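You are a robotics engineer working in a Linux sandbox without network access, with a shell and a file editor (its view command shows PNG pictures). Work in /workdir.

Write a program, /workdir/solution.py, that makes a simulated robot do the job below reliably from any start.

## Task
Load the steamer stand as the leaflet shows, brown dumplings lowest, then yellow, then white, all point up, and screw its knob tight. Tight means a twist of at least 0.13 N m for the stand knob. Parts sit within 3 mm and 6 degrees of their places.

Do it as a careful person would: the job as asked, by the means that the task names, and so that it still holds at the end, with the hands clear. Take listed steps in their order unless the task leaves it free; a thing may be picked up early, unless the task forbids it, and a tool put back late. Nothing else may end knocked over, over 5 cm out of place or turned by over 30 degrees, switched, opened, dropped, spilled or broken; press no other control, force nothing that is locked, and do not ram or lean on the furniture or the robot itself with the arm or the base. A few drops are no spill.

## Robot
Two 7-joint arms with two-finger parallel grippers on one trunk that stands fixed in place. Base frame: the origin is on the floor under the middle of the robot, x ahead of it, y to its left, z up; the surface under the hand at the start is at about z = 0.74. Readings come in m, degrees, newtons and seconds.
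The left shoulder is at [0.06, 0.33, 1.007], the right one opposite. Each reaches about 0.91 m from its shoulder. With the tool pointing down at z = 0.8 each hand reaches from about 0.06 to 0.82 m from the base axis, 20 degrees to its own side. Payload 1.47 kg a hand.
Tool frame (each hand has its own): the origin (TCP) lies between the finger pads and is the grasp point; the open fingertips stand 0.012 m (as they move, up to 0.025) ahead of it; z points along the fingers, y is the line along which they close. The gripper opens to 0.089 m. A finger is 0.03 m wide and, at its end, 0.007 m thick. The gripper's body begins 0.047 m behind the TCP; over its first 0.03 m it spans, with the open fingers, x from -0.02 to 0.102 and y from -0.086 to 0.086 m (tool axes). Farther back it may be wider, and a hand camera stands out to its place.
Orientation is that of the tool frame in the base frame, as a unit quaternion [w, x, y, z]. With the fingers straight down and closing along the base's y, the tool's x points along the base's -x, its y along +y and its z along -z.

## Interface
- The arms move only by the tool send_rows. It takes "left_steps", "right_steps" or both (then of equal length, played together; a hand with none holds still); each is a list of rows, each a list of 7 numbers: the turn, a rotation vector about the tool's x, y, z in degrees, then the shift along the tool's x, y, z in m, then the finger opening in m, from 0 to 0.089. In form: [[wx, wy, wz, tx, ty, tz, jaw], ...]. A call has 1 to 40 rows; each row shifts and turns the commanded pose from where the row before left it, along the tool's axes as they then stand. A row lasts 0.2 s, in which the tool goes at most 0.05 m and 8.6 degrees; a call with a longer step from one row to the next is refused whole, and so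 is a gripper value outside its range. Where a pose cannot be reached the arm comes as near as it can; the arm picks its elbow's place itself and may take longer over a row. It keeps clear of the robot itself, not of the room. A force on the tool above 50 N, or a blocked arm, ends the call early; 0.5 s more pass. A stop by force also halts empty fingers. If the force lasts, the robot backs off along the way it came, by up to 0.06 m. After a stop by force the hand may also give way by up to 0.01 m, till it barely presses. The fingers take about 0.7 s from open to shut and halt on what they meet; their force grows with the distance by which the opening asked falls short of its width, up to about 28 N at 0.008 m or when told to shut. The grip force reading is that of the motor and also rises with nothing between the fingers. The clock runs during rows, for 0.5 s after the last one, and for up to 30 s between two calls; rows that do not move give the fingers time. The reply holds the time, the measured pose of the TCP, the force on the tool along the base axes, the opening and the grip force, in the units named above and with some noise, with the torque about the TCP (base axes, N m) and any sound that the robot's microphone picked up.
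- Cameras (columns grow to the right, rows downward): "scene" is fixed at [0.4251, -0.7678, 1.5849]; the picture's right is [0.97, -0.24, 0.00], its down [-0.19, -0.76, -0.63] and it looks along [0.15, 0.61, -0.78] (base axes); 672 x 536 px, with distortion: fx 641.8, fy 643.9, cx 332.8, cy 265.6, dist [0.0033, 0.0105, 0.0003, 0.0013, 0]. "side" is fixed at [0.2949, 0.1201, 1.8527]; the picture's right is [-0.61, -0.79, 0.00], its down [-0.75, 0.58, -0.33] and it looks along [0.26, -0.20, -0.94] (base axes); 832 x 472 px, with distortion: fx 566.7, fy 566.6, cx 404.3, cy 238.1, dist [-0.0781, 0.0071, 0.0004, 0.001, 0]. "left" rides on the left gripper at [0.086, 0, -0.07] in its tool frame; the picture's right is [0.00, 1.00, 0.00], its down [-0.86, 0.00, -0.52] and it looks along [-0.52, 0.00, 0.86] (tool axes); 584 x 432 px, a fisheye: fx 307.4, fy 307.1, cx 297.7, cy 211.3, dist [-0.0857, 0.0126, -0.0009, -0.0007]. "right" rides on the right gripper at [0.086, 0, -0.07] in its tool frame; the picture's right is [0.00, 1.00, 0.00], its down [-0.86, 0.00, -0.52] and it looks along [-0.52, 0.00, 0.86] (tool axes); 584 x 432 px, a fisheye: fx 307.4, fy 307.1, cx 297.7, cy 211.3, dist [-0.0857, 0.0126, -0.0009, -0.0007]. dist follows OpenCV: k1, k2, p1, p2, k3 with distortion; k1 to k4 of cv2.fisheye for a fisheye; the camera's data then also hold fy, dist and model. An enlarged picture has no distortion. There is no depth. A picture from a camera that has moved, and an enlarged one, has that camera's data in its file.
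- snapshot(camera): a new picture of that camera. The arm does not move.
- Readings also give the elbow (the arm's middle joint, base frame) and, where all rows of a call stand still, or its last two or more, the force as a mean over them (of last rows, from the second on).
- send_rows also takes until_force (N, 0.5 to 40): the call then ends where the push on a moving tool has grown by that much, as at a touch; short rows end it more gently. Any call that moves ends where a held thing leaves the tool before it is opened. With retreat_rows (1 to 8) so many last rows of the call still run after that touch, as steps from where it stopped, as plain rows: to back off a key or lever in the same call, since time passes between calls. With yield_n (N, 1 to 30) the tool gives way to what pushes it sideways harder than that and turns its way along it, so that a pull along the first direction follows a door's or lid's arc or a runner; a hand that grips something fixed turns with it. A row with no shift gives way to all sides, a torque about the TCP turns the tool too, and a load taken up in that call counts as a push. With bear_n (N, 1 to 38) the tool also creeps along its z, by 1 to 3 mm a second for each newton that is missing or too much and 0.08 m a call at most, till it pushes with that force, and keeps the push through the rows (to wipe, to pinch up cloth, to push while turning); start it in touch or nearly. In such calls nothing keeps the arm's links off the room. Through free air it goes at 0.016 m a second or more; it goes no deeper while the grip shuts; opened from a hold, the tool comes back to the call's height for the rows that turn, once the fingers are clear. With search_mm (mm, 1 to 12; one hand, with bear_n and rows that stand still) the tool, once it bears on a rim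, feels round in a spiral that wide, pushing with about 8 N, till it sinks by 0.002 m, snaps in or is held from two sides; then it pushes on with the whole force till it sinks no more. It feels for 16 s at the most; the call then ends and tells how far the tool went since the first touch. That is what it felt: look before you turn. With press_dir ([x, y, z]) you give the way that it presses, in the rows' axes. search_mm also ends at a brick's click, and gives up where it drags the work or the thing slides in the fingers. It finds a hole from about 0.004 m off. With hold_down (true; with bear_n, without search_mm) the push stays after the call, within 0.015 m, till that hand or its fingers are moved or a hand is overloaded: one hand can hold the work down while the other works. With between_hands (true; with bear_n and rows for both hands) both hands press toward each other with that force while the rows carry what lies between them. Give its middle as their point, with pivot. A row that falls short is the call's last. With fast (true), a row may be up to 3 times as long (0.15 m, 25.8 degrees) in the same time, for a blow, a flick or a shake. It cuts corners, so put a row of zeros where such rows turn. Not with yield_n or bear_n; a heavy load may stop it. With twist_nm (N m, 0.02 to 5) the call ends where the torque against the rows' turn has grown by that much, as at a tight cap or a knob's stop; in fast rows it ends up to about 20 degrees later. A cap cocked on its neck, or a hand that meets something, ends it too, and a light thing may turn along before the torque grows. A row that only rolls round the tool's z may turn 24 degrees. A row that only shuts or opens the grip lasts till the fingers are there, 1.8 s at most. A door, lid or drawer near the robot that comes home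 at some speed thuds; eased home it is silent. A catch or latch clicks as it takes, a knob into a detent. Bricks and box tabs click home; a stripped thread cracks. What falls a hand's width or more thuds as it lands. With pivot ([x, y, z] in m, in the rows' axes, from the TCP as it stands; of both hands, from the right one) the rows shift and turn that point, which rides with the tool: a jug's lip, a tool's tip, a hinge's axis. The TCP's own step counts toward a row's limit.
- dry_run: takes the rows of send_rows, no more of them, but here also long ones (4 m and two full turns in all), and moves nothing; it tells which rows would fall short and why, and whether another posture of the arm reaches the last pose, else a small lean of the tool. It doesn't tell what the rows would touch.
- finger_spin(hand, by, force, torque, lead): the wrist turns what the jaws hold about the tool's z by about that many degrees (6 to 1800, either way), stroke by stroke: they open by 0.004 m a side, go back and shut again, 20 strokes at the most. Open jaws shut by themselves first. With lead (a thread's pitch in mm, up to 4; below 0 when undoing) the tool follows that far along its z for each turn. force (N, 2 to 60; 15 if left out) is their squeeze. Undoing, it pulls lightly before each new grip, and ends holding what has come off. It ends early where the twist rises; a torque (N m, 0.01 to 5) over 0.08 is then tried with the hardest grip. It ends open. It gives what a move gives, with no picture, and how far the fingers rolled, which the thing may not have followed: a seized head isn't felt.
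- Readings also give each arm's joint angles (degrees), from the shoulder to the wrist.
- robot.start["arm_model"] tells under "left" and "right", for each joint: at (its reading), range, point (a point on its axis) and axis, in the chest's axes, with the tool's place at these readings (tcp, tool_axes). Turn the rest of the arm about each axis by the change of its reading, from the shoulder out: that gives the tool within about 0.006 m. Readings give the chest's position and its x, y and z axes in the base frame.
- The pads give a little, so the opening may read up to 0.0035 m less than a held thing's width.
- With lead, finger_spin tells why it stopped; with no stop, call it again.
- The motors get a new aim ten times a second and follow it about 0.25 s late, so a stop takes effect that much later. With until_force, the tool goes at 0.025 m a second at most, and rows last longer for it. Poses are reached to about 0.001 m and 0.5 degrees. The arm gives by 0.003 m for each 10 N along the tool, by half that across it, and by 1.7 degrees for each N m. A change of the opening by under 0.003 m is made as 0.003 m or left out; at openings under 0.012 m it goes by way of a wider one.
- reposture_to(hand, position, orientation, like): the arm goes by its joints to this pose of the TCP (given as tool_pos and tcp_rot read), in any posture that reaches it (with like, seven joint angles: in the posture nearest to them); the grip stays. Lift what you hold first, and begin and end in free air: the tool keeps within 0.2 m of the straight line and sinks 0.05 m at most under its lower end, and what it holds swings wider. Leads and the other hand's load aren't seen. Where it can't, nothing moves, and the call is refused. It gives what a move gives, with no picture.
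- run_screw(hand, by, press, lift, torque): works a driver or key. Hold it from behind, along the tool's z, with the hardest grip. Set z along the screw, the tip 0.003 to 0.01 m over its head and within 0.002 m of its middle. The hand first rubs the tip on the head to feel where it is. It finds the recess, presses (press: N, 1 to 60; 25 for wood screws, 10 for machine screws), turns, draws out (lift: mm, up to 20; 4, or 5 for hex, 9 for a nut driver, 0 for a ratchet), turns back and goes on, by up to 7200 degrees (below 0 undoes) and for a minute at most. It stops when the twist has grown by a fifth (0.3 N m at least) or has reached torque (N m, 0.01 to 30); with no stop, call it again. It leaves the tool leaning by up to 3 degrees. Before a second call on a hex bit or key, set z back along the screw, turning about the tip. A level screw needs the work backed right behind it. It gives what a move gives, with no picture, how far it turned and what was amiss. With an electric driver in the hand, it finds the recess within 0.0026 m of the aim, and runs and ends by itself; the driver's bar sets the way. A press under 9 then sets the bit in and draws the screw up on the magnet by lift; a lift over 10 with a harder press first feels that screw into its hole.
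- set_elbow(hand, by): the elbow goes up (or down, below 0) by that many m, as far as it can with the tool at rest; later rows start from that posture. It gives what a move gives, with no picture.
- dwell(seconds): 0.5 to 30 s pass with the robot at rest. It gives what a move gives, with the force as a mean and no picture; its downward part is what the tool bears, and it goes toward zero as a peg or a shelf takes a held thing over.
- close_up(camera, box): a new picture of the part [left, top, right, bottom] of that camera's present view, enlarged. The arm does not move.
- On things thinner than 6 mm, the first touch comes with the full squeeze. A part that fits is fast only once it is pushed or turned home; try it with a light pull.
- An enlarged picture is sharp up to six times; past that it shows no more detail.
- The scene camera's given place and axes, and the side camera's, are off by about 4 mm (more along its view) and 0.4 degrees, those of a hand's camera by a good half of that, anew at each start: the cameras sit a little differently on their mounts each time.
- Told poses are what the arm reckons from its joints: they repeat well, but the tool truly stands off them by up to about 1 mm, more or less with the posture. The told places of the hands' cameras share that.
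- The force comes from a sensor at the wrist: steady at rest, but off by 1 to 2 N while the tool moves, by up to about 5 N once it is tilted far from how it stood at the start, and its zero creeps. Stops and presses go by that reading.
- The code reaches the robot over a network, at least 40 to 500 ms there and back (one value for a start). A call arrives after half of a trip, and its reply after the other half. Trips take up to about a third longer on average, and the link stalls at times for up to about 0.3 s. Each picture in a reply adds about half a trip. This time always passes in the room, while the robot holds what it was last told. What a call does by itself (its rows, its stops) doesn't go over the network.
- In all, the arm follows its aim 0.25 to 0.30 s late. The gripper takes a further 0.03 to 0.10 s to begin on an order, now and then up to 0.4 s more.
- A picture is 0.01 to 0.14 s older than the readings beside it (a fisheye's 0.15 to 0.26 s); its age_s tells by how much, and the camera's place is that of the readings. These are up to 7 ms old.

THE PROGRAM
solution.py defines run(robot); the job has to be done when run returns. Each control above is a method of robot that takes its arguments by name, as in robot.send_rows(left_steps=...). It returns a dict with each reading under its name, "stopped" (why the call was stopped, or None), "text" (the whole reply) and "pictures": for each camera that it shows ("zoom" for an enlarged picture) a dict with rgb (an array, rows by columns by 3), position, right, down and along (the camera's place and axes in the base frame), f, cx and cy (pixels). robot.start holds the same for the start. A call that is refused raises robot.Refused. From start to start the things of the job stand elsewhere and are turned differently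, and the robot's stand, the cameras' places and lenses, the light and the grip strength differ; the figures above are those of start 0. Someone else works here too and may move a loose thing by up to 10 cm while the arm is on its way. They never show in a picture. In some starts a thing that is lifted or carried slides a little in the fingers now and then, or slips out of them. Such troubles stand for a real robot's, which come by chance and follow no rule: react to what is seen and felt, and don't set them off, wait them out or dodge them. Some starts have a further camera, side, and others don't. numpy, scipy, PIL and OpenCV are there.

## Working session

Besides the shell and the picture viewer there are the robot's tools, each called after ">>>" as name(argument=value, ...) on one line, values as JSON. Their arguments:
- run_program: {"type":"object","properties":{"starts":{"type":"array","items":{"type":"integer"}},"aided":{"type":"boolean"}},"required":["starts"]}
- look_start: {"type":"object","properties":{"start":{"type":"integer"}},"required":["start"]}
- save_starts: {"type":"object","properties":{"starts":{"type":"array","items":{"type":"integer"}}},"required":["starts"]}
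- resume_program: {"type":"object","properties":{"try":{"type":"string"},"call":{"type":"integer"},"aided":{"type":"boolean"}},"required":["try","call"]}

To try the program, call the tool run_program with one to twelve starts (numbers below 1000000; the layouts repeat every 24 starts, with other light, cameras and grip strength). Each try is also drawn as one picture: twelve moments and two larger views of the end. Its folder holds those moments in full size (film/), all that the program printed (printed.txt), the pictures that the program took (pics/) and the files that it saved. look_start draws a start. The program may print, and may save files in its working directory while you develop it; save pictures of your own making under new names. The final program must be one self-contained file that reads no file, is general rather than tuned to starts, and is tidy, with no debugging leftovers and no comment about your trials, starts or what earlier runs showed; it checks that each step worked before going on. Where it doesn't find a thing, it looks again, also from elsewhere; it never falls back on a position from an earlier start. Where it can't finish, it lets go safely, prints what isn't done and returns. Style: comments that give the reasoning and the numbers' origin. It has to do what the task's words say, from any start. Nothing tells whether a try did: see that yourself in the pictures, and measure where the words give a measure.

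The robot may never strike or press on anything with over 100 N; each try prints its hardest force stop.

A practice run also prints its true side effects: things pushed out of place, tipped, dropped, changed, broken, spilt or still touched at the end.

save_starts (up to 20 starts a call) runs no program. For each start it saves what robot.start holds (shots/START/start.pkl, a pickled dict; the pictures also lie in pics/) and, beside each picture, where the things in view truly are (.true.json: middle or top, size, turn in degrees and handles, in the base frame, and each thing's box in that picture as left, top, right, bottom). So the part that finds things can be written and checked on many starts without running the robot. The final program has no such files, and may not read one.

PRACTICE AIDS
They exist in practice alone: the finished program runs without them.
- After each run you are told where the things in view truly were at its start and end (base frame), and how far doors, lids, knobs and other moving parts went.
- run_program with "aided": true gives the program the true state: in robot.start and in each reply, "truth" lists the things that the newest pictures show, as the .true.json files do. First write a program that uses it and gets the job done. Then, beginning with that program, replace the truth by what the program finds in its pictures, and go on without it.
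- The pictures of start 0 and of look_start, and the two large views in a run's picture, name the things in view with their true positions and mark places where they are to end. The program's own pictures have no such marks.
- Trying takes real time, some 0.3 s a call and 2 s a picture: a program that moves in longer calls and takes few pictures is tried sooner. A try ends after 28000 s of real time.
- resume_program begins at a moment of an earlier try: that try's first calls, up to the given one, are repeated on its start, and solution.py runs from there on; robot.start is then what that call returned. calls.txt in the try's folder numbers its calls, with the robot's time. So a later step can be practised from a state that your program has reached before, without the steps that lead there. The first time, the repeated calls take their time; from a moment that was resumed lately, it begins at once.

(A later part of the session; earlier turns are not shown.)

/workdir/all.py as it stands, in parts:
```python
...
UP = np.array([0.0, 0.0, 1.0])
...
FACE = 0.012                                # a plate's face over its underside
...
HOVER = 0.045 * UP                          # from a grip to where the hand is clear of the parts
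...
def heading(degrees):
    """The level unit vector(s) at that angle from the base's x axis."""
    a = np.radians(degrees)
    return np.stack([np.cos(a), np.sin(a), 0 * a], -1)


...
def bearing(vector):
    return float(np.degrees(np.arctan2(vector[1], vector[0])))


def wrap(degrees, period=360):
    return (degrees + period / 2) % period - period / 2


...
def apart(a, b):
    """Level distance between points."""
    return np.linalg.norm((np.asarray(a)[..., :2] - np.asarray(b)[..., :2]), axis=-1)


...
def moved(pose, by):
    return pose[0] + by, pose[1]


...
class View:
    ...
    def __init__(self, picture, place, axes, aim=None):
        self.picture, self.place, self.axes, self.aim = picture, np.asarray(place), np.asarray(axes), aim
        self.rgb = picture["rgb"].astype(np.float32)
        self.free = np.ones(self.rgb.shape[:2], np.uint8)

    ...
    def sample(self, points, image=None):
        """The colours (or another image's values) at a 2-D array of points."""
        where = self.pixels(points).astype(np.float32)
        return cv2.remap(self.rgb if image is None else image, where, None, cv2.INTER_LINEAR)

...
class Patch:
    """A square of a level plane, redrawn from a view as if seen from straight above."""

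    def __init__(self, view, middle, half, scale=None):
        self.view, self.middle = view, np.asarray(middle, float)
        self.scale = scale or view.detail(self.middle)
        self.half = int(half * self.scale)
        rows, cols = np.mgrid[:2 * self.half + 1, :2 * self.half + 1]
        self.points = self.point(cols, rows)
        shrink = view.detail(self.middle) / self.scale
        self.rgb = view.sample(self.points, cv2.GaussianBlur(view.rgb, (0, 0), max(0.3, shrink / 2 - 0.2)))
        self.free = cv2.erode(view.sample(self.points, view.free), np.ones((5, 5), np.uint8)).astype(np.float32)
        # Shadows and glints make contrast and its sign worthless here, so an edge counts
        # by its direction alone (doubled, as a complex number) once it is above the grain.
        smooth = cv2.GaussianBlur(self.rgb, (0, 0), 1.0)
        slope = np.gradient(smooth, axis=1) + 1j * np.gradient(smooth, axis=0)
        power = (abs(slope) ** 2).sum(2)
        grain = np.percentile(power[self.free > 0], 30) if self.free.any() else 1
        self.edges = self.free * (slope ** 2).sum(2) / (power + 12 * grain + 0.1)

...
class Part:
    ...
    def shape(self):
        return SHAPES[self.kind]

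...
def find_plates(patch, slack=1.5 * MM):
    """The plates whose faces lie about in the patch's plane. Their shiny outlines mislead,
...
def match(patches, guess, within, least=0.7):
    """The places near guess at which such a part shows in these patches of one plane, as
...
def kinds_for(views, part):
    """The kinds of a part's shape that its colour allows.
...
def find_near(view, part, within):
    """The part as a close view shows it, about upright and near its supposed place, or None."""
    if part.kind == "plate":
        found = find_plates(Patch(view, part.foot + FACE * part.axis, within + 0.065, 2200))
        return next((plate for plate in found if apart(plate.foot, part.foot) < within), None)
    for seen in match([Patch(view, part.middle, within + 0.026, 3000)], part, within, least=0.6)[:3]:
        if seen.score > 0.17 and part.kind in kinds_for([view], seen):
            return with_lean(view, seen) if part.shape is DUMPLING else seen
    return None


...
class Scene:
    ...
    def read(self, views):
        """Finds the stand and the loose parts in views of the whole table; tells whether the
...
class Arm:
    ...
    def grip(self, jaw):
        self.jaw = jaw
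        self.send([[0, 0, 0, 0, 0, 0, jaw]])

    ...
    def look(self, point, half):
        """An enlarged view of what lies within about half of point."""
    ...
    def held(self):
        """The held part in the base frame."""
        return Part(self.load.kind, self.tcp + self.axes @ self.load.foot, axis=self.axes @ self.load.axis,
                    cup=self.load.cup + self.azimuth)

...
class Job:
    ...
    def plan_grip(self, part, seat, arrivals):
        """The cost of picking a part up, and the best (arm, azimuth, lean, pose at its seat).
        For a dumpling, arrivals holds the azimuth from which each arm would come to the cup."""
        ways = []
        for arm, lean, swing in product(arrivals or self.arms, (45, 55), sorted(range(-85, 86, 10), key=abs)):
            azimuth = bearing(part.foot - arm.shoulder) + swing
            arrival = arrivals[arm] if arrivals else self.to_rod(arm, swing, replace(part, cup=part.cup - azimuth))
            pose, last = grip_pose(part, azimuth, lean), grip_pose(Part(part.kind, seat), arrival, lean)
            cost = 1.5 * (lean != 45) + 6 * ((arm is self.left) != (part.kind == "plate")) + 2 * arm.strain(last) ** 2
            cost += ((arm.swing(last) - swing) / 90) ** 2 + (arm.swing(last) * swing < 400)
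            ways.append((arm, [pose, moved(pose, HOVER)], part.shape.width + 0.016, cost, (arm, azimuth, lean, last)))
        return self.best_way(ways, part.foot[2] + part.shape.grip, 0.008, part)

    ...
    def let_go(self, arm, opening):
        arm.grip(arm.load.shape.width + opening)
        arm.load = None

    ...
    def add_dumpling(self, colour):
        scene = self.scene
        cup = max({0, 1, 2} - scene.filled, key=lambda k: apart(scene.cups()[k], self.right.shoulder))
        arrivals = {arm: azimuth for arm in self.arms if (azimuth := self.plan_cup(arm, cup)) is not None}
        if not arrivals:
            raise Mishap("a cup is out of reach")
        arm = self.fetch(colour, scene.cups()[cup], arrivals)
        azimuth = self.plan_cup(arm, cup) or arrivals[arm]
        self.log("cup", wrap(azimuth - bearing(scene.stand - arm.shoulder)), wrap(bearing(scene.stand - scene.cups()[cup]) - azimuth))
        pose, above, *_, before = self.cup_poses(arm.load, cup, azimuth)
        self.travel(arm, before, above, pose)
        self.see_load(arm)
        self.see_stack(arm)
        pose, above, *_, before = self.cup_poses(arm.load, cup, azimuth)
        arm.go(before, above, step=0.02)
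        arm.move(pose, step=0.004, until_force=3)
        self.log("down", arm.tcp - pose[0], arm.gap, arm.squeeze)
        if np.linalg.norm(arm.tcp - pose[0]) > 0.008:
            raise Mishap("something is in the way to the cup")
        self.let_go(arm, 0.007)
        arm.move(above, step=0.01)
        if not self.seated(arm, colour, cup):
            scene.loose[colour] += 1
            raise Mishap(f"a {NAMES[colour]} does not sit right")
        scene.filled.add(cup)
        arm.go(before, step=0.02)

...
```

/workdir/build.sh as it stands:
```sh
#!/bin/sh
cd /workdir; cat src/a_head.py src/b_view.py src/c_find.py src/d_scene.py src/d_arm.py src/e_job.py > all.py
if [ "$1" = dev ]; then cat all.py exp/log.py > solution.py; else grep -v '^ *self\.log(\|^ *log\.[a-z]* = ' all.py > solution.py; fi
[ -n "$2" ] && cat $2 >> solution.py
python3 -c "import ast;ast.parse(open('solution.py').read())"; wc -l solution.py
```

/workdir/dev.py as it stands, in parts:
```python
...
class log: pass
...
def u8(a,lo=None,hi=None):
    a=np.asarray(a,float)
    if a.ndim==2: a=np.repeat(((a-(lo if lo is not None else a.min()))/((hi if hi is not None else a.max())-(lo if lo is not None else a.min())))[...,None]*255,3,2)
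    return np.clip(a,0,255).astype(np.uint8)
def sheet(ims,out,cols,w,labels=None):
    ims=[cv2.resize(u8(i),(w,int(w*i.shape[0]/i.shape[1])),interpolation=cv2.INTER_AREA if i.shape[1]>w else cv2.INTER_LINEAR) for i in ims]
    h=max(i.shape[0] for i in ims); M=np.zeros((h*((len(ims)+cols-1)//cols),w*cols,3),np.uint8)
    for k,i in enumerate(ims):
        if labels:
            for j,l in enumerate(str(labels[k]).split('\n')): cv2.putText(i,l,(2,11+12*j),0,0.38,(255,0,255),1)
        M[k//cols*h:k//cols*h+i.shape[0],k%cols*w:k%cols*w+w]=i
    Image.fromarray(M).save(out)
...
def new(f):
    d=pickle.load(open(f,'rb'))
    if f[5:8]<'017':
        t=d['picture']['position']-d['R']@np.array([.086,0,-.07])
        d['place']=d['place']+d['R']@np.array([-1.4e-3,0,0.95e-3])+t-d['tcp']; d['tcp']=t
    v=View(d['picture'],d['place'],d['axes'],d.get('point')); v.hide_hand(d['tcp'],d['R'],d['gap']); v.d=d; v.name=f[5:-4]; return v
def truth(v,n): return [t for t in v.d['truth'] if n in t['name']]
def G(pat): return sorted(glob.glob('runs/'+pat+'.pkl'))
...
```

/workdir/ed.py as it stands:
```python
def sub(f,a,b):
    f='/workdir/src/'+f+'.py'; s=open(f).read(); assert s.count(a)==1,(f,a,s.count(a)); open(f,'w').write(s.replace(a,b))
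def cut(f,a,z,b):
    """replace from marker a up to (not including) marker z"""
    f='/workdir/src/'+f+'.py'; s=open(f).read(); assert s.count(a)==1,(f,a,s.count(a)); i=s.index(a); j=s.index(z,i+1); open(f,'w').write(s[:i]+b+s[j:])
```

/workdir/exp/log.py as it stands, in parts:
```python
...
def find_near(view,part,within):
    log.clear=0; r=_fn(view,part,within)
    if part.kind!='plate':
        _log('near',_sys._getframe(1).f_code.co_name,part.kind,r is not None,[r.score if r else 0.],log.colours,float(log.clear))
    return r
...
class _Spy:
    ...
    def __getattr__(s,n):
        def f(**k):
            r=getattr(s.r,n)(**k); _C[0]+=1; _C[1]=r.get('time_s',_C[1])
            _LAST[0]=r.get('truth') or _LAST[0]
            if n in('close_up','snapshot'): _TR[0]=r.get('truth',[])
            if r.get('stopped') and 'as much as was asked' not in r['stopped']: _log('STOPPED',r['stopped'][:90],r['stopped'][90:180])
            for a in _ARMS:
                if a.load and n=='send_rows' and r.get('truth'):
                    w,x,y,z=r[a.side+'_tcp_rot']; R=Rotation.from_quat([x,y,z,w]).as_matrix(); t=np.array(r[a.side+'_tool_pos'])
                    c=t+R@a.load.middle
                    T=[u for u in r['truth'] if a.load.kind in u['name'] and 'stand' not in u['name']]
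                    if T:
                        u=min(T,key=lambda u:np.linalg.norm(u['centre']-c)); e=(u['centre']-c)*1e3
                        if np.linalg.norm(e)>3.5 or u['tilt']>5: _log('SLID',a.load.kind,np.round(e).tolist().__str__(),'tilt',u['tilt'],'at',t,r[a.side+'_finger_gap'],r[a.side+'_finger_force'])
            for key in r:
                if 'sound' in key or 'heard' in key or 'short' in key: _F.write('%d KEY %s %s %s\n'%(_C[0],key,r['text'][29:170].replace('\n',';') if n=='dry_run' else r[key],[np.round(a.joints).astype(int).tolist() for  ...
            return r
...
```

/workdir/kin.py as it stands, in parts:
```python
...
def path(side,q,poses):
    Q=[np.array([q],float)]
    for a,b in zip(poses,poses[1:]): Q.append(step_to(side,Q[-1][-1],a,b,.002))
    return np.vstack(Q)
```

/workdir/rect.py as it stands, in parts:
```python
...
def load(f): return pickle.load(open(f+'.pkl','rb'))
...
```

```bash
cd /workdir; cat > /tmp/e6.py <<'EOF'
import sys,re; sys.path.insert(0,'/workdir')
from ed import *
sub('b_view','def __init__(self, view, middle, half, scale=None):','def __init__(self, view, middle, half, scale=None, masked=True):')
sub('b_view','''        self.free = cv2.erode(view.sample(self.points, view.free), np.ones((5, 5), np.uint8)).astype(np.float32)
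''','''        free = view.sample(self.points, view.free if masked else np.ones_like(view.free))
        self.free = cv2.erode(free, np.ones((5, 5), np.uint8)).astype(np.float32)
''')
sub('c_find','''    if part.kind == "plate":
        found = find_plates(Patch(view, part.foot + FACE * part.axis, within + 0.065, 2200))
''','''    if part.kind == "plate":    # the hand's mask is generous, and would cover holes that show beside the fingers
        found = find_plates(Patch(view, part.foot + FACE * part.axis, within + 0.065, 2200, masked=False))
''')
sub('e_job','''            ways.append((arm, [pose, moved(pose, HOVER)], part.shape.width + 0.016, cost, (arm, azimuth, lean, last)))
''','''            cost += 2 * (part.kind == "plate" and abs(wrap(part.cup - azimuth, 120)) > 42)    # its holes are to show
            ways.append((arm, [pose, moved(pose, HOVER)], part.shape.width + 0.016, cost, (arm, azimuth, lean, last)))
''')
EOF
python3 /tmp/e6.py; cat > t33.py <<'EOF'
from dev import *
import re
# dumpling offsets from the cup centres: truth right after placing, in the hand's axes (ahead, left), and at the end
for run in sorted(glob.glob('runs/'+sys.argv[1])):
    L=open(run+'/log.txt').read().split('\n'); out=[]
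    for i,l in enumerate(L):
        if ' down ' not in l: continue
        p=next((m for m in L[i:i+5] if ' placed ' in m),None)
        if not p: continue
        k=int(p.split()[2][1:]); d=pickle.load(open(glob.glob(run+'/v%03d_*'%k)[0],'rb'))
        pl=[t for t in d['truth'] if 'plate' in t['name'] and apart(t['centre'],d['point'])<.05]; 
        if not pl: continue
        pl=max(pl,key=lambda t:t['centre'][2]); du=min([t for t in d['truth'] if 'dumpling' in t['name']],key=lambda t:np.linalg.norm(t['centre']-d['point']))
        cups=pl['centre']+.0375*heading(pl['yaw']+90+np.arange(0,360,120)); c=cups[apart(cups,du['centre']).argmin()]
        az=bearing(d['R'][:,1])+90; e=(du['centre']-c)*1e3; m=np.array(re.findall(r'\[([^\]]*)\]',p)[1].split(),float)*1e3
        out.append([e@heading(az),e@heading(az+90),m@heading(az),m@heading(az+90),wrap(az-bearing(d['point']-np.array([.06,-.33,0])))])
    print(run); print(np.round(np.array(out),1).T)
    T=pickle.load(open(run+'/last_truth.pk','rb'))
EOF
python3 t33.py '038_*'
```

```text
runs/038_start28
[[ -0.5  -0.5  -1.9  -1.   -1.   -0.4  -0.8   2.1   1.4]
 [  0.1   0.8  -0.1  -1.8  -0.    0.2  -1.7   2.1   2.4]
 [ -0.7  -0.8  -1.5  -0.6  -0.2  -0.1  -1.3   1.4   0.4]
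 [  0.7   0.8  -0.3  -1.   -0.2   0.   -1.6   2.3   1.6]
 [ 64.9 -65.1 -29.9 -70.1  65.2 -29.9 -64.9  65.3 -30. ]]
runs/038_start30
[[ -1.1  -0.2   0.3   0.8  -0.1  -1.   -1.5   1.2  -0.8]
 [  2.6   1.5   0.   -1.   -0.8   2.5   2.2  -0.9   1.1]
 [ -1.3   0.1  -0.1   0.1   0.   -0.6  -1.1  -0.2  -0.5]
 [  2.3   1.7  -0.2  -1.1  -1.    2.6   2.2  -0.7  -0. ]
 [-80.   80.1 -29.8 -80.3  79.8  30.1 -65.4  79.9 -29.9]]
runs/038_start31
[[  0.2  -0.5  -0.6   0.8   0.2   1.1   0.6  -0.9   0.3]
 [ -0.7  -0.1  -1.8  -1.5  -2.8   0.9   3.7  -1.   -0.8]
 [  1.   -0.7  -0.1   0.6  -0.2   0.5   0.6  -0.6  -0.1]
 [ -0.5  -0.8  -1.5  -2.1  -1.9   0.1   2.8  -0.7  -0.9]
 [-79.9  79.8 -29.6 -79.8  80.  -30.  -64.9  75.1  30. ]]
runs/038_start34
[[ -0.9   0.1  -0.3  -1.6  -1.    0.7   0.8   0.8  -0.8]
 [ -2.   -1.4   1.1   2.4   0.2   1.   -1.   -1.2  -0.7]
 [ -1.1   0.4  -0.3  -2.   -0.5   0.3   0.5  -0.2  -0.3]
 [ -1.5  -0.7   1.7   1.5   0.6  -0.1  -0.9  -1.   -0.6]
 [ 80.1 -79.9 -30.2 -80.   80.  -30.3 -85.2  79.9  30. ]]
```

```bash
cd /workdir; cat > t34.py <<'EOF'
from dev import *
import re
R=[]
for run in sorted(glob.glob('runs/'+sys.argv[1])):
    L=open(run+'/log.txt').read().split('\n')
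    vec=lambda l,k:np.array(re.findall(r'\[([^\]]*)\]',l)[k].split(),float)*1e3
    for i,l in enumerate(L):
        if ' down ' not in l: continue
        p=next((m for m in L[i:i+8] if ' placed ' in m and '<' in m),None)
        if not p: continue
        ld=next(m for m in L[i::-1] if ' load ' in m)
        k=int(p.split()[2][1:]); d=pickle.load(open(glob.glob(run+'/v%03d_*'%k)[0],'rb'))
        az=bearing(d['R'][:,1])+90; A=np.array([heading(az),heading(az+90)])
        h=next((m for m in L[i:i+3] if ' hung ' in m),None)
        R.append([*A@vec(p,1),*A@vec(l,0),*A@(vec(ld,1)-vec(ld,0)),float(re.findall(r'tilt([\d.]+)',ld)[1]),*(A@vec(h,0) if h else (0,0))])
R=np.array(R); np.set_printoptions(precision=2)
print('cols: placed(a,l) down(a,l) load(a,l) tilt hung(a,l)'); print('mean',R.mean(0)); print('std',R.std(0)); print('corr with placed l',np.corrcoef(R.T)[1]); print('corr with placed a',np.corrcoef(R.T)[0]); print(np.sort(np.hypot(R[:,0],R[:,1])).round(1))
EOF
python3 t34.py '038_*' 2>/dev/null;  python3 t34.py '03[34]_*' 2>/dev/null
```

```text
cols: placed(a,l) down(a,l) load(a,l) tilt hung(a,l)
mean [-0.24  0.04  0.07 -0.05  0.22 -0.43  0.81  0.    0.  ]
std [0.7  1.34 0.38 0.37 0.43 0.72 0.62 0.   0.  ]
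corr with placed l [-0.05  1.   -0.26  0.05  0.01 -0.16  0.2    nan   nan]
corr with placed a [ 1.   -0.05  0.36 -0.14 -0.04 -0.09  0.03   nan   nan]
[0.1 0.2 0.3 0.3 0.5 0.5 0.7 0.7 0.8 0.8 0.9 0.9 0.9 1.  1.  1.  1.  1.1 1.1 1.1 1.2 1.5 1.5 1.6 1.7 1.7 1.8 1.9 2.1 2.2 2.4 2.5 2.6 2.6 2.7 2.8]
cols: placed(a,l) down(a,l) load(a,l) tilt hung(a,l)
mean [-0.17  0.49 -0.04 -0.04  0.3  -0.31  0.84  0.    0.  ]
std [0.88 1.46 0.33 0.4  0.58 0.7  0.57 0.   0.  ]
corr with placed l [-0.08  1.    0.04  0.11 -0.07 -0.23  0.19   nan   nan]
corr with placed a [ 1.   -0.08  0.37 -0.12 -0.06  0.04 -0.15   nan   nan]
[0.2 0.3 0.3 0.4 0.4 0.4 0.5 0.5 0.5 0.6 0.7 0.7 0.7 0.7 0.8 0.8 0.8 0.9 0.9 0.9 0.9 0.9 0.9 1.  1.  1.1 1.1 1.2 1.2 1.3 1.3 1.3 1.4 1.4 1.5 1.5 1.5 1.5 1.5 1.6 1.6 1.7 1.8 1.8 1.8 1.8 1.9 2.  2.
 2.  2.1 2.1 2.1 2.1 2.1 2.2 2.5 2.8 3.  3.1 3.4 3.5 3.8 4.  4.2]
```

```bash
cd /workdir; cat > /tmp/e7.py <<'EOF'
import sys,re; sys.path.insert(0,'/workdir')
from ed import *
sub('e_job','''        self.let_go(arm, 0.007)
''','''        self.log("hung", (find_near(arm.look(arm.held().middle, 0.03), arm.held(), 0.012) or arm.held()).foot - scene.cups()[cup])
        arm.grip(0.033)    # just over its width, so that the pads guide its last 9 mm of fall
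        self.let_go(arm, 0.007)
''')
EOF
python3 /tmp/e7.py; sed -i "s/if a.load and n=='send_rows' and r.get('truth'):/if a.load and n=='send_rows' and r.get('truth') and a.jaw<.031:/" exp/log.py; ./build.sh dev
```

```text
1593 solution.py
```

>>> run_program(starts=[36,39,26], aided=true)

```text
start 36: the program ran to its end; ended at 990 s after 617 calls; force stops 0; side effects: none; picture: runs/039_start36/film.png
truly, at the start (base frame, m): steamer stand middle [0.62, 0.078, 0.819], turned -177.0 degrees; steamer plate middle [0.525, 0.362, 0.755], turned -92.0 degrees; brown dumpling middle [0.5, -0.08, 0.759], turned 90.0 degrees; brown dumpling middle [0.585, -0.15, 0.759], turned 130.0 degrees; brown dumpling middle [0.665, -0.269, 0.759], turned 147.0 degrees; spacer sleeve middle [0.48, -0.303, 0.755], turned 90.0 degrees; steamer plate middle [0.666, 0.437, 0.755], turned -92.0 degrees; yellow dumpling middle [0.585, -0.08, 0.759], turned 99.0 degrees; yellow dumpling middle [0.762, -0.053, 0.755], turned 173.0 degrees; yellow dumpling middle [0.5, -0.22, 0.759], turned 179.0 degrees; spacer sleeve middle [0.546, -0.303, 0.755], turned 90.0 degrees; steamer plate middle [0.688, 0.26, 0.755], turned -168.0 degrees; white dumpling middle [0.65, -0.044, 0.759], turned 66.0 degrees; white dumpling middle [0.5, -0.15, 0.759], turned 148.0 degrees; white dumpling middle [0.585, -0.22, 0.759], turned -172.0 degrees; spacer sleeve middle [0.612, -0.303, 0.755], turned 90.0 degrees
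truly, at the end (base frame, m): steamer stand middle [0.62, 0.078, 0.819], turned 179.0 degrees; steamer plate middle [0.62, 0.078, 0.765], turned -119.0 degrees; brown dumpling middle [0.618, 0.117, 0.772], turned 69.0 degrees; brown dumpling middle [0.587, 0.06, 0.772], turned 138.0 degrees; brown dumpling middle [0.652, 0.06, 0.772], turned -154.0 degrees; spacer sleeve middle [0.62, 0.078, 0.875], turned 134.0 degrees; steamer plate middle [0.62, 0.078, 0.809], turned -119.0 degrees; yellow dumpling middle [0.62, 0.116, 0.816], turned 88.0 degrees; yellow dumpling middle [0.588, 0.059, 0.816], turned 169.0 degrees; yellow dumpling middle [0.652, 0.059, 0.816], turned -124.0 degrees; spacer sleeve middle [0.62, 0.079, 0.787], turned 115.0 degrees; steamer plate middle [0.62, 0.078, 0.853], turned 120.0 degrees; white dumpling middle [0.588, 0.059, 0.86], turned 35.0 degrees; white dumpling middle [0.652, 0.059, 0.86], turned -173.0 degrees; white dumpling middle [0.619, 0.116, 0.86], turned 174.0 degrees; spacer sleeve middle [0.62, 0.078, 0.831], turned 114.0 degrees
Looking again: the right hand did not get through (out of reach).
The stand is loaded and its knob is tight.

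start 39: the program ran to its end; ended at 1398 s after 887 calls; force stops 0; side effects: none; picture: runs/039_start39/film.png
truly, at the start (base frame, m): steamer stand middle [0.65, 0.143, 0.819], turned -64.0 degrees; steamer plate middle [0.6, 0.431, 0.755], turned -93.0 degrees; brown dumpling middle [0.547, -0.026, 0.759], turned 89.0 degrees; brown dumpling middle [0.63, -0.098, 0.759], turned 129.0 degrees; brown dumpling middle [0.703, -0.22, 0.759], turned -66.0 degrees; spacer sleeve middle [0.521, -0.248, 0.755], turned 89.0 degrees; steamer plate middle [0.742, 0.505, 0.755], turned -93.0 degrees; yellow dumpling middle [0.631, -0.028, 0.759], turned 98.0 degrees; yellow dumpling middle [0.75, -0.141, 0.759], turned 109.0 degrees; yellow dumpling middle [0.543, -0.166, 0.759], turned 178.0 degrees; spacer sleeve middle [0.587, -0.25, 0.755], turned 89.0 degrees; steamer plate middle [0.734, 0.345, 0.755], turned -93.0 degrees; white dumpling middle [0.821, -0.252, 0.755], turned 96.0 degrees; white dumpling middle [0.545, -0.096, 0.759], turned 147.0 degrees; white dumpling middle [0.628, -0.168, 0.759], turned -173.0 degrees; spacer sleeve middle [0.653, -0.251, 0.755], turned 89.0 degrees
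truly, at the end (base frame, m): steamer stand middle [0.651, 0.143, 0.819], turned -115.0 degrees; steamer plate middle [0.651, 0.143, 0.809], turned -163.0 degrees; brown dumpling middle [0.676, 0.172, 0.772], turned 24.0 degrees; brown dumpling middle [0.613, 0.153, 0.772], turned 89.0 degrees; brown dumpling middle [0.66, 0.109, 0.772], turned -82.0 degrees; spacer sleeve middle [0.651, 0.143, 0.875], turned 57.0 degrees; steamer plate middle [0.651, 0.143, 0.853], turned -164.0 degrees; yellow dumpling middle [0.66, 0.108, 0.816], turned 70.0 degrees; yellow dumpling middle [0.675, 0.171, 0.816], turned 73.0 degrees; yellow dumpling middle [0.616, 0.152, 0.816], turned 141.0 degrees; spacer sleeve middle [0.651, 0.144, 0.831], turned 42.0 degrees; steamer plate middle [0.651, 0.143, 0.765], turned -163.0 degrees; white dumpling middle [0.676, 0.168, 0.86], turned 73.0 degrees; white dumpling middle [0.66, 0.105, 0.86], turned 121.0 degrees; white dumpling middle [0.611, 0.151, 0.86], turned 159.0 degrees; spacer sleeve middle [0.651, 0.144, 0.787], turned 63.0 degrees
Looking again: the right hand did not get through (out of reach).
Looking again: the fingers did not get hold of the sleeve.
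Looking again: the sleeve is not seen in the fingers.
Looking again: the sleeve is not seen in the fingers.
Looking again: the sleeve is not seen in the fingers.
Looking again: the sleeve is not seen in the fingers.
The stand is loaded and its knob is tight.

start 26: the program ran to its end; ended at 1033 s after 607 calls; force stops 0; side effects: none; picture: runs/039_start26/film.png
truly, at the start (base frame, m): steamer stand middle [0.664, 0.071, 0.819], turned -93.0 degrees; steamer plate middle [0.572, 0.327, 0.755], turned -79.0 degrees; brown dumpling middle [0.544, -0.089, 0.759], turned 91.0 degrees; brown dumpling middle [0.63, -0.158, 0.759], turned 131.0 degrees; brown dumpling middle [0.859, -0.194, 0.755], turned 105.0 degrees; spacer sleeve middle [0.527, -0.312, 0.755], turned 91.0 degrees; steamer plate middle [0.693, 0.431, 0.755], turned -79.0 degrees; yellow dumpling middle [0.629, -0.088, 0.759], turned 100.0 degrees; yellow dumpling middle [0.697, -0.238, 0.759], turned 63.0 degrees; yellow dumpling middle [0.546, -0.229, 0.759], turned 180.0 degrees; spacer sleeve middle [0.593, -0.311, 0.755], turned 91.0 degrees; steamer plate middle [0.722, 0.274, 0.755], turned -79.0 degrees; white dumpling middle [0.714, -0.086, 0.759], turned 109.0 degrees; white dumpling middle [0.545, -0.159, 0.759], turned 149.0 degrees; white dumpling middle [0.631, -0.228, 0.759], turned -171.0 degrees; spacer sleeve middle [0.659, -0.31, 0.755], turned 91.0 degrees
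truly, at the end (base frame, m): steamer stand middle [0.662, 0.069, 0.819], turned -108.0 degrees; steamer plate middle [0.662, 0.069, 0.809], turned -132.0 degrees; brown dumpling middle [0.669, 0.105, 0.772], turned 62.0 degrees; brown dumpling middle [0.689, 0.044, 0.772], turned 162.0 degrees; brown dumpling middle [0.625, 0.058, 0.772], turned 132.0 degrees; spacer sleeve middle [0.663, 0.069, 0.787], turned 100.0 degrees; steamer plate middle [0.662, 0.069, 0.765], turned -132.0 degrees; yellow dumpling middle [0.688, 0.045, 0.816], turned 123.0 degrees; yellow dumpling middle [0.67, 0.106, 0.816], turned 45.0 degrees; yellow dumpling middle [0.625, 0.057, 0.816], turned 172.0 degrees; spacer sleeve middle [0.663, 0.069, 0.831], turned 101.0 degrees; steamer plate middle [0.662, 0.069, 0.853], turned -132.0 degrees; white dumpling middle [0.688, 0.043, 0.86], turned 130.0 degrees; white dumpling middle [0.628, 0.058, 0.86], turned 149.0 degrees; white dumpling middle [0.67, 0.107, 0.86], turned 172.0 degrees; spacer sleeve middle [0.663, 0.07, 0.875], turned 100.0 degrees
Looking again: the brown dumpling is not where it was seen.
The stand is loaded and its knob is tight.
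```

```bash
cd /workdir; python3 t34.py '039_*' 2>/dev/null; for s in 36 39 26; do echo == $s; grep -B5 MISHAP runs/039_start$s/log.txt | grep -v ' near \| survey ' | cut -c1-200 | head -42; grep -E ' (stroke|twists) ' runs/039_start$s/log.txt | cut -c1-330 | tail -4; done
```

```text
cols: placed(a,l) down(a,l) load(a,l) tilt hung(a,l)
mean [-0.14  0.65  0.06  0.16  0.07 -0.13  0.59  1.21  0.16]
std [0.57 0.94 0.42 0.43 0.51 0.81 0.38 3.18 3.85]
corr with placed l [ 0.19  1.    0.26  0.13 -0.03 -0.16  0.13 -0.14 -0.02]
corr with placed a [ 1.    0.19  0.64 -0.36 -0.13  0.37  0.26  0.03 -0.39]
[0.3 0.3 0.4 0.4 0.5 0.5 0.5 0.7 0.8 0.9 0.9 0.9 1.  1.  1.1 1.4 1.4 1.4 1.5 1.5 1.5 1.6 1.6 1.8 2.  2.3 2.6]
== 36
165 257s v36 SLID sleeve [4.0, -2.0, 0.0] tilt 0 at [0.6214 0.0656 0.9339] 0.0160 28.0
165 257s v36 feel -0.0001 [-0.6000 -0.4000 7.1]
166 258s v36 SLID sleeve [4.0, -2.0, 0.0] tilt 0 at [0.6214 0.0655 0.9338] 0.0160 27.9
166 258s v36 feel -0.0002 [-1.4000 -1.1000 9.4]
167 260s v36 SLID sleeve [4.0, -2.0, 0.0] tilt 1 at [0.6203 0.0648 0.9418] 0.0160 27.5
167 260s v36 MISHAP the right hand did not get through (out of reach)
582 934s v109 stroke 122.8 0.0296 [-3.0 1.1000 5.3] 0.0300 0.0000
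589 948s v109 stroke 122.6 0.0296 [-1.3000 1.9000 5.4] 0.0300 -0.0100
596 959s v109 stroke -83.9 0.0296 [0.1000 -0.3000 0.0000] -0.0700 -0.0100
609 978s v109 twists [0 0 0.0600 0.0700 0.1000 0.1100 0.1100 0.0500 0.0800 0.1600 0.1800 0.2100 0.2400 0.2400] [-2.5 2.3 19.2]
== 39
169 255s v36 SLID sleeve [5.0, -2.0, 0.0] tilt 0 at [0.6534 0.1335 0.9345] 0.0156 28.4
169 255s v36 feel -0.0001 [-0.1000 -0.3000 8.4]
170 256s v36 SLID sleeve [5.0, -2.0, 0.0] tilt 0 at [0.6534 0.1335 0.9344] 0.0156 27.9
170 256s v36 feel -0.0001 [-0.4000 -0.4000 9.4]
171 258s v36 SLID sleeve [5.0, -2.0, 0.0] tilt 1 at [0.6528 0.1331 0.9423] 0.0156 28.6
171 258s v36 MISHAP the right hand did not get through (out of reach)
--
215 331s v47 examine <sleeve [0.5208 -0.2480 0.7440] s0.71 tilt0.0> | truth spacer sleeve [-0.2, -0.0, 0.0] tilt 0
218 337s v47 lowered [-0.0004 -0.0001 0.0005] [-0.1000 0.1000 0.4000]
219 338s v47 closed 0.0000 22.2
220 339s v47 gripped [-0.0004 -0.0002 0.0005] 0.0000 21.9
222 342s v47 MISHAP the fingers did not get hold of the sleeve
--
393 604s v84 lowered [-0.0007 0.0000 0.0002] [-0.3000 0.6000 -0.4000]
394 605s v84 closed 0.0156 28.1
395 606s v84 gripped [-0.0007 0.0000 0.0002] 0.0156 28.3
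399 612s v85 load 0.0156 27.6 <sleeve [0.6421 0.1191 0.9134] s1.00 tilt0.3> None | truth spacer sleeve [0.1, 0.1, -0.6] tilt 0
399 612s v85 MISHAP the sleeve is not seen in the fingers
--
447 695s v96 lowered [-0.0006 0.0008 -0.0003] [0.1000 0.6000 -0.4000]
448 696s v96 closed 0.0156 28.3
449 697s v96 gripped [-0.0006 0.0008 -0.0002] 0.0156 28.5
453 703s v97 load 0.0156 27.8 <sleeve [0.6410 0.1181 0.9132] s1.00 tilt0.4> None | truth spacer sleeve [1.1, 0.1, 0.2] tilt 0
453 703s v97 MISHAP the sleeve is not seen in the fingers
--
501 784s v108 lowered [-0.0005 -0.0011 -0.0008] [0.1000 0.5000 -0.6000]
502 785s v108 closed 0.0156 27.8
503 786s v108 gripped [-0.0003 -0.0001 -0.0008] 0.0156 27.7
507 792s v109 load 0.0156 27.6 <sleeve [0.6411 0.1177 0.9157] s1.00 tilt0.1> None | truth spacer sleeve [0.1, -0.3, 0.7] tilt 0
507 792s v109 MISHAP the sleeve is not seen in the fingers
--
555 873s v120 lowered [0.0001 0.0003 0.0001] [-0.1000 0.7000 -1.0000]
556 874s v120 closed 0.0156 27.7
557 876s v120 gripped [0.0001 0.0003 0.0003] 0.0156 27.5
561 881s v121 load 0.0156 27.7 <sleeve [0.6431 0.1181 0.9148] s1.00 tilt0.2> None | truth spacer sleeve [0.0, 0.1, -0.2] tilt 0
561 881s v121 MISHAP the sleeve is not seen in the fingers
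851 1339s v167 stroke 123.1 0.0292 [2.2 -4.8 6.8] -0.0200 0.0000
858 1354s v167 stroke 122.7 0.0296 [0.1000 0.8000 4.6] 0.0200 -0.0100
865 1365s v167 stroke -46.2 0.0296 [1.3000 -0.1000 1.1000] -0.0500 -0.0100
879 1385s v167 twists [0 0 0.0700 0.0800 0.0600 0.0600 0.0900 0.1200 0.1400 0.1500 0.1800 0.1500 0.1900 0.2200 0.2600] [-0.5000 2.3 19.2]
== 26
122 215s v26 placed <brown [0.6948 0.0522 0.7565] s0.52 tilt0.6> [-0.0007 0.0003 0.0000] | truth brown dumpling [-1.1, -1.0, 0.2] tilt 0
123 217s v26 fetch <brown [0.8600 -0.1909 0.7400] s0.36 tilt0.0> 0.0399 right 34.9 45
126 222s v27 examine None
135 233s v30 pose None None 3
135 233s v30 MISHAP the brown dumpling is not where it was seen
575 977s v109 stroke 123.4 0.0297 [-1.7000 1.8000 4.2] 0.0000 -0.0200
582 992s v109 stroke 123.3 0.0293 [-2.8 0.8000 5.2] 0.0000 -0.0300
589 1005s v109 stroke -76.3 0.0297 [-0.8000 -0.4000 0.1000] -0.0400 -0.0200
599 1021s v109 twists [0 0 0.0600 0.1000 0.1000 0.1400 0.1600 0.1900 0.1900 0.2300 0.2700] [-2.7 0.2000 17.4]
```

```bash
cd /workdir; grep -h ' hung ' runs/039_start3[69]/log.txt | cut -c1-60 | tr '\n' ';'; echo; sed -n '/^15[5-9] /,/MISHAP/p' runs/039_start36/log.txt | grep -v SLID | cut -c1-170 | head -24; cat > t35.py <<'EOF'
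from dev import *
ims=[];L=[]
fs=[f for f in G('039_*/v*_see_load')+G('038_*/v*_see_load') if pickle.load(open(f,'rb'))['load']['kind']=='sleeve']
for f in fs[:18]:
    v=new(f); d=v.d; ld=d['load']; foot=d['tcp']+d['R']@ld['foot']; part=Part('sleeve',foot,axis=d['R']@ld['axis'])
    p=Patch(v,foot+.022*UP,.022,5000); im=u8(p.rgb).copy()
    im[p.free==0]=im[p.free==0]//2+np.uint8([60,0,0]); r=find_near(v,part,.012)
    ms=match([Patch(v, part.middle, .012 + 0.026, 3000)], part, .012, least=0.6)[:2]
    if r is not None: z=r.foot-foot; cv2.circle(im,(int(z[0]*p.scale+p.half),int(z[1]*p.scale+p.half)),int(.008*p.scale),(0,255,0),1)
    ims.append(im); L.append(v.name[4:16]+'\n'+'\n'.join('%.2f %s %s'%(m.score,np.round((m.foot-foot)[:2]*1e3,1),len(kinds_for([v],m))) for m in ms))
sheet(ims,'o.png',6,225,L)
for f in G('039_start39/v16[0-9]*'):
    d=pickle.load(open(f,'rb')); print(f[-20:],[t['yaw'] for t in d['truth'] if t['name'].endswith('stand')],end=' ')
EOF
python3 t35.py
```

```text
85 141s v18 hung [-0.0002 0.0003 0.0105];109 182s v23 hung [-0.0007 -0.0005 0.0102];130 212s v28 hung [-0.0003 0.0003 0.0095];281 452s v57 hung [0.0107 0.0053 0.0106];305 494s v62 hung [-0.0001 -0.0001 0.0092];326 526s v67 hung [0.0005 -0.0005 0.0087];409 654s v83 hung [0.0095 0.0063 0.0099];433 693s v88 hung [-0.0005 -0.0004 0.0090];457 728s v93 hung [0.0129 0.0057 0.0092];86 138s v18 hung [0.0002 0.0009 0.0098];110 176s v23 hung [-0.0008 0.0003 0.0080];134 212s v28 hung [-0.0004 0.0016 0.0104];331 515s v68 hung [-0.0002 0.0008 0.0098];352 547s v73 hung [-0.0002 0.0001 0.0092];373 578s v78 hung [0.0006 0.0005 0.0092];674 1060s v142 hung [-0.0003 0.0007 0.0079];698 1096s v147 hung [0.0004 -0.0002 0.0086];719 1124s v152 hung [0.0136 0.0068 0.0098];
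156 245s v35 near see_load sleeve True [0.2288] [0.0255 0.0783 0.8238 1.3605] 0.0000
156 245s v35 load 0.0160 27.8 <sleeve [0.6094 0.0525 0.9150] s1.00 tilt0.3> <sleeve [0.6063 0.0554 0.9150] s0.23 tilt0.3> | truth spacer sleeve [-3.8, 1.3, 0.0] tilt 0
157 245s v36 rod [0.0005 -0.0002 0.1590] 0.4658
159 249s v36 over [-0.0007 -0.0002 -0.0130] [-0.0755 0.0330 -0.0924]
159 249s v36 feel 0.0030 [0.0000 0.0000 0.0000]
160 251s v36 feel 0.0007 [0.0000 -0.1000 0.2000]
161 252s v36 feel -0.0002 [-0.1000 0.0000 0.5000]
162 253s v36 feel -0.0002 [-0.8000 -0.6000 3.2]
163 254s v36 feel -0.0001 [-0.9000 -0.7000 4.3]
164 256s v36 feel -0.0001 [-0.4000 -0.1000 6.0]
165 257s v36 feel -0.0001 [-0.6000 -0.4000 7.1]
166 258s v36 feel -0.0002 [-1.4000 -1.1000 9.4]
167 260s v36 MISHAP the right hand did not get through (out of reach)
rt39/v160_thread.pkl [-65.0] 39/v161_see_load.pkl [-65.0] rt39/v162_thread.pkl [-65.0] art39/v163_fetch.pkl [-65.0] 39/v164_see_load.pkl [-65.0] rt39/v165_thread.pkl [-65.0] 9/v166_see_stack.pkl [-64.0] t39/v167_tighten.pkl [-64.0] 
```

View /workdir/o.png

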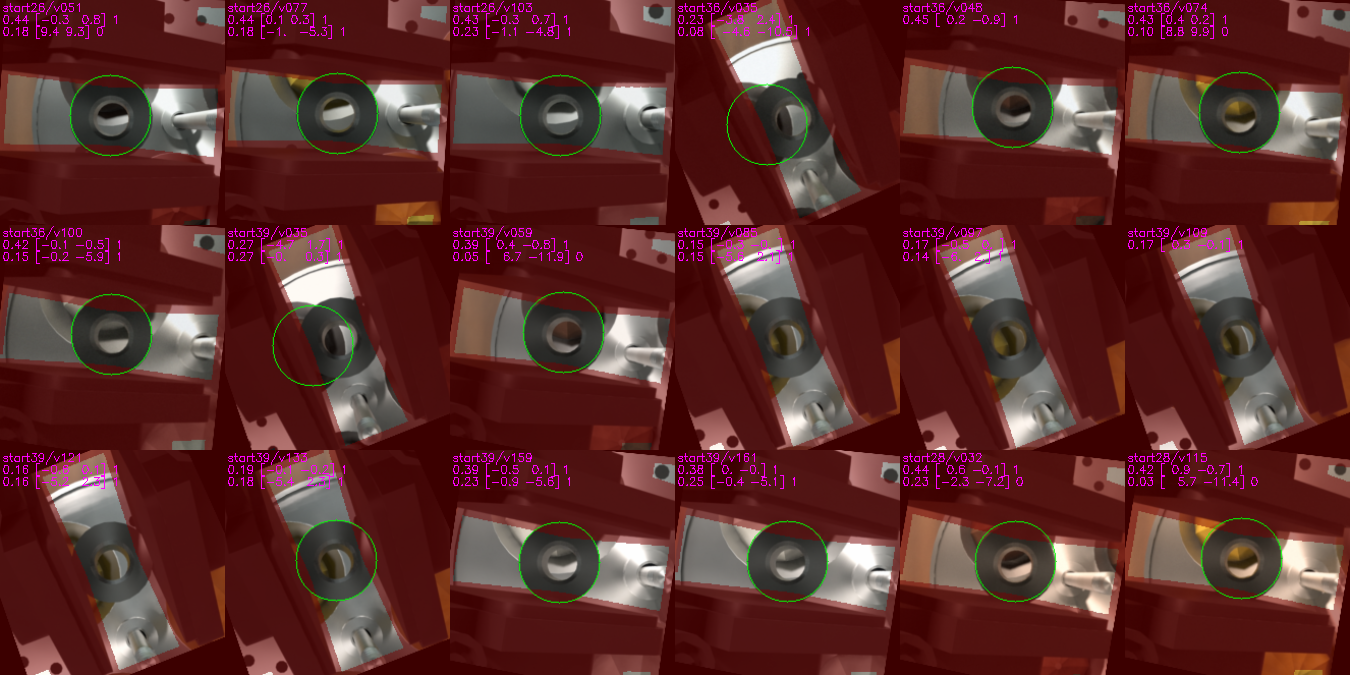

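```bash
cd /workdir; python3 t33.py '039_*' | grep -v '^ \[ *-\?[0-9]*\.[0-9]* *-\?[0-9]*\.[0-9]* *-\?30' ; cat > t36.py <<'EOF'
from dev import *
from multiprocessing import Pool
def one(f):
    v=new(f); d=v.d; ld=d['load']
    if ld['kind']=='plate': return
    R=d['R']; foot=d['tcp']+R@ld['foot']; part=Part(ld['kind'],foot,axis=R@ld['axis']); y=R[:,1]
    part.foot=part.foot-y*((part.middle-d['tcp'])@y); out=[]
    t=min(truth(v,ld['kind']),key=lambda t:np.linalg.norm(t['centre']-part.middle))
    for masked in (True,False):
        ms=match([Patch(v, part.middle, .038, 3000,masked)], part, .012, least=0.6)
        ms=[m for m in ms if abs((m.foot-part.foot)@y)<.0018]+[replace(part,score=0)]*2
        out+=[ms[0].score,ms[1].score,(ms[0].foot-part.foot)@y*1e3,(ms[0].foot-part.foot)@heading(bearing(y)+90)*1e3]
    return ld['kind'],f[5:-13],out
res=[r for r in Pool(2).map(one,G('03[3489]_*/v*_see_load')) if r]
np.set_printoptions(precision=2)
for k in('sleeve','knob','brown','yellow','white'):
    X=np.array([r[2] for r in res if r[0]==k]); print(k,len(X)); print(' min',X.min(0),'\n max',X.max(0),'\n mean',X.mean(0),'\n std',X.std(0))
for r in res:
    if abs(r[2][3]-r[2][7])>.8 or r[2][4]-r[2][5]<.1: print(r[0],r[1],np.array(r[2]))
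EOF
python3 t36.py
```

```text
runs/039_start26
[[ -0.1   0.5   0.    0.6   0.3  -0.9  -0.6  -1.    0.5]
 [ -0.5   0.7   2.1   1.6   0.8   0.    0.7   1.3  -1. ]
 [ -0.2   0.4  -0.4   0.4  -0.4  -0.3  -1.   -0.6   0.6]
 [ -0.5   0.7   1.3   2.   -0.    0.2   1.1   2.3  -0.8]
runs/039_start36
[[ -1.4   0.3   0.8  -0.5   0.2   0.8  -2.3  -0.   -0.5]
 [  1.2   1.    1.8   1.6   1.    0.4  -0.7   1.8  -1.4]
 [ -1.1   0.2   0.3  -0.3  -0.1   0.3  -1.5  -0.1  -0.4]
 [  1.3   1.8   1.3   0.6   1.1  -0.   -0.4   1.   -0.3]
 [-64.7  80.2  29.7 -65.1  74.9 -30.3 -69.9  75.   29.9]]
runs/039_start39
[[ -0.4   0.3  -0.3  -0.8   0.    0.9   0.5   0.4   0.5]
 [  0.9   1.1   1.1  -0.2   0.8   2.    2.8  -2.2   1.7]
 [ -0.5  -0.1  -0.4  -0.8   0.2   1.    0.5  -0.1   0.7]
 [  0.7   0.5   0.8  -0.5   0.2   1.2   2.6  -1.5   1.1]multiprocessing.pool.RemoteTraceback: 
"""
Traceback (most recent call last):
  File "/workdir/t36.py", line 8, in one
    t=min(truth(v,ld['kind']),key=lambda t:np.linalg.norm(t['centre']-part.middle))
ValueError: min() iterable argument is empty
"""

The above exception was the direct cause of the following exception:

Traceback (most recent call last):
  File "/workdir/t36.py", line 14, in <module>
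    res=[r for r in Pool(2).map(one,G('03[3489]_*/v*_see_load')) if r]
                    ~~~~~~~~~~~^^^^^^^^^^^^^^^^^^^^^^^^^^^^^^^^^
ValueError: min() iterable argument is empty
```

```bash
cd /workdir; sed -i '/t=min(truth/d' t36.py; python3 t36.py
```

```text
sleeve 55
 min [ 0.15  0.   -0.39 -0.85  0.3   0.   -0.58 -0.82] 
 max [0.47 0.19 0.84 1.64 0.48 0.35 0.88 1.54] 
 mean [0.34 0.01 0.32 0.17 0.39 0.14 0.3  0.15] 
 std [0.08 0.04 0.28 0.44 0.04 0.12 0.36 0.43]
knob 15
 min [ 0.31  0.   -0.51 -0.47  0.41  0.   -0.55 -0.46] 
 max [0.44 0.04 0.46 1.32 0.58 0.22 0.38 1.29] 
 mean [0.39 0.   0.2  0.28 0.49 0.08 0.18 0.25] 
 std [0.04 0.01 0.24 0.59 0.04 0.09 0.21 0.6 ]
brown 47
 min [ 0.3   0.   -0.5  -1.14  0.39  0.   -0.48 -1.02] 
 max [0.59 0.05 1.01 1.4  0.65 0.19 0.96 1.39] 
 mean [0.44 0.   0.33 0.42 0.51 0.06 0.3  0.45] 
 std [0.07 0.01 0.27 0.47 0.05 0.07 0.25 0.47]
yellow 45
 min [ 0.    0.   -0.77 -0.63  0.35  0.   -0.48 -6.75] 
 max [0.59 0.08 1.23 1.47 0.64 0.21 1.08 1.63] 
 mean [0.44 0.   0.26 0.34 0.51 0.06 0.25 0.23] 
 std [0.09 0.02 0.36 0.43 0.07 0.07 0.29 1.14]
white 40
 min [ 0.28  0.   -0.73 -1.48  0.36  0.   -1.16 -1.73] 
 max [0.48 0.16 0.67 1.84 0.56 0.25 0.82 1.88] 
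 mean [0.39 0.01 0.12 0.27 0.47 0.05 0.13 0.29] 
 std [0.05 0.03 0.32 0.64 0.05 0.06 0.35 0.62]
sleeve 033_start24/v096 [ 0.32  0.    0.27 -0.85  0.38  0.31  0.01 -0.73]
sleeve 033_start27/v041 [0.37 0.19 0.04 0.04 0.34 0.27 0.82 0.09]
sleeve 033_start27/v083 [ 0.36  0.    0.54  0.02  0.38  0.3   0.57 -0.02]
sleeve 033_start28/v055 [0.31 0.   0.07 0.39 0.41 0.35 0.14 0.31]
yellow 033_start28/v077 [ 0.    0.    0.    0.    0.35  0.04  0.45 -6.75]
sleeve 033_start28/v112 [0.29 0.   0.3  0.16 0.38 0.32 0.13 0.26]
sleeve 034_start25/v071 [0.37 0.   0.6  0.57 0.4  0.34 0.88 0.46]
sleeve 034_start30/v140 [ 0.28  0.14  0.64  0.55  0.32  0.31 -0.58  0.53]
```

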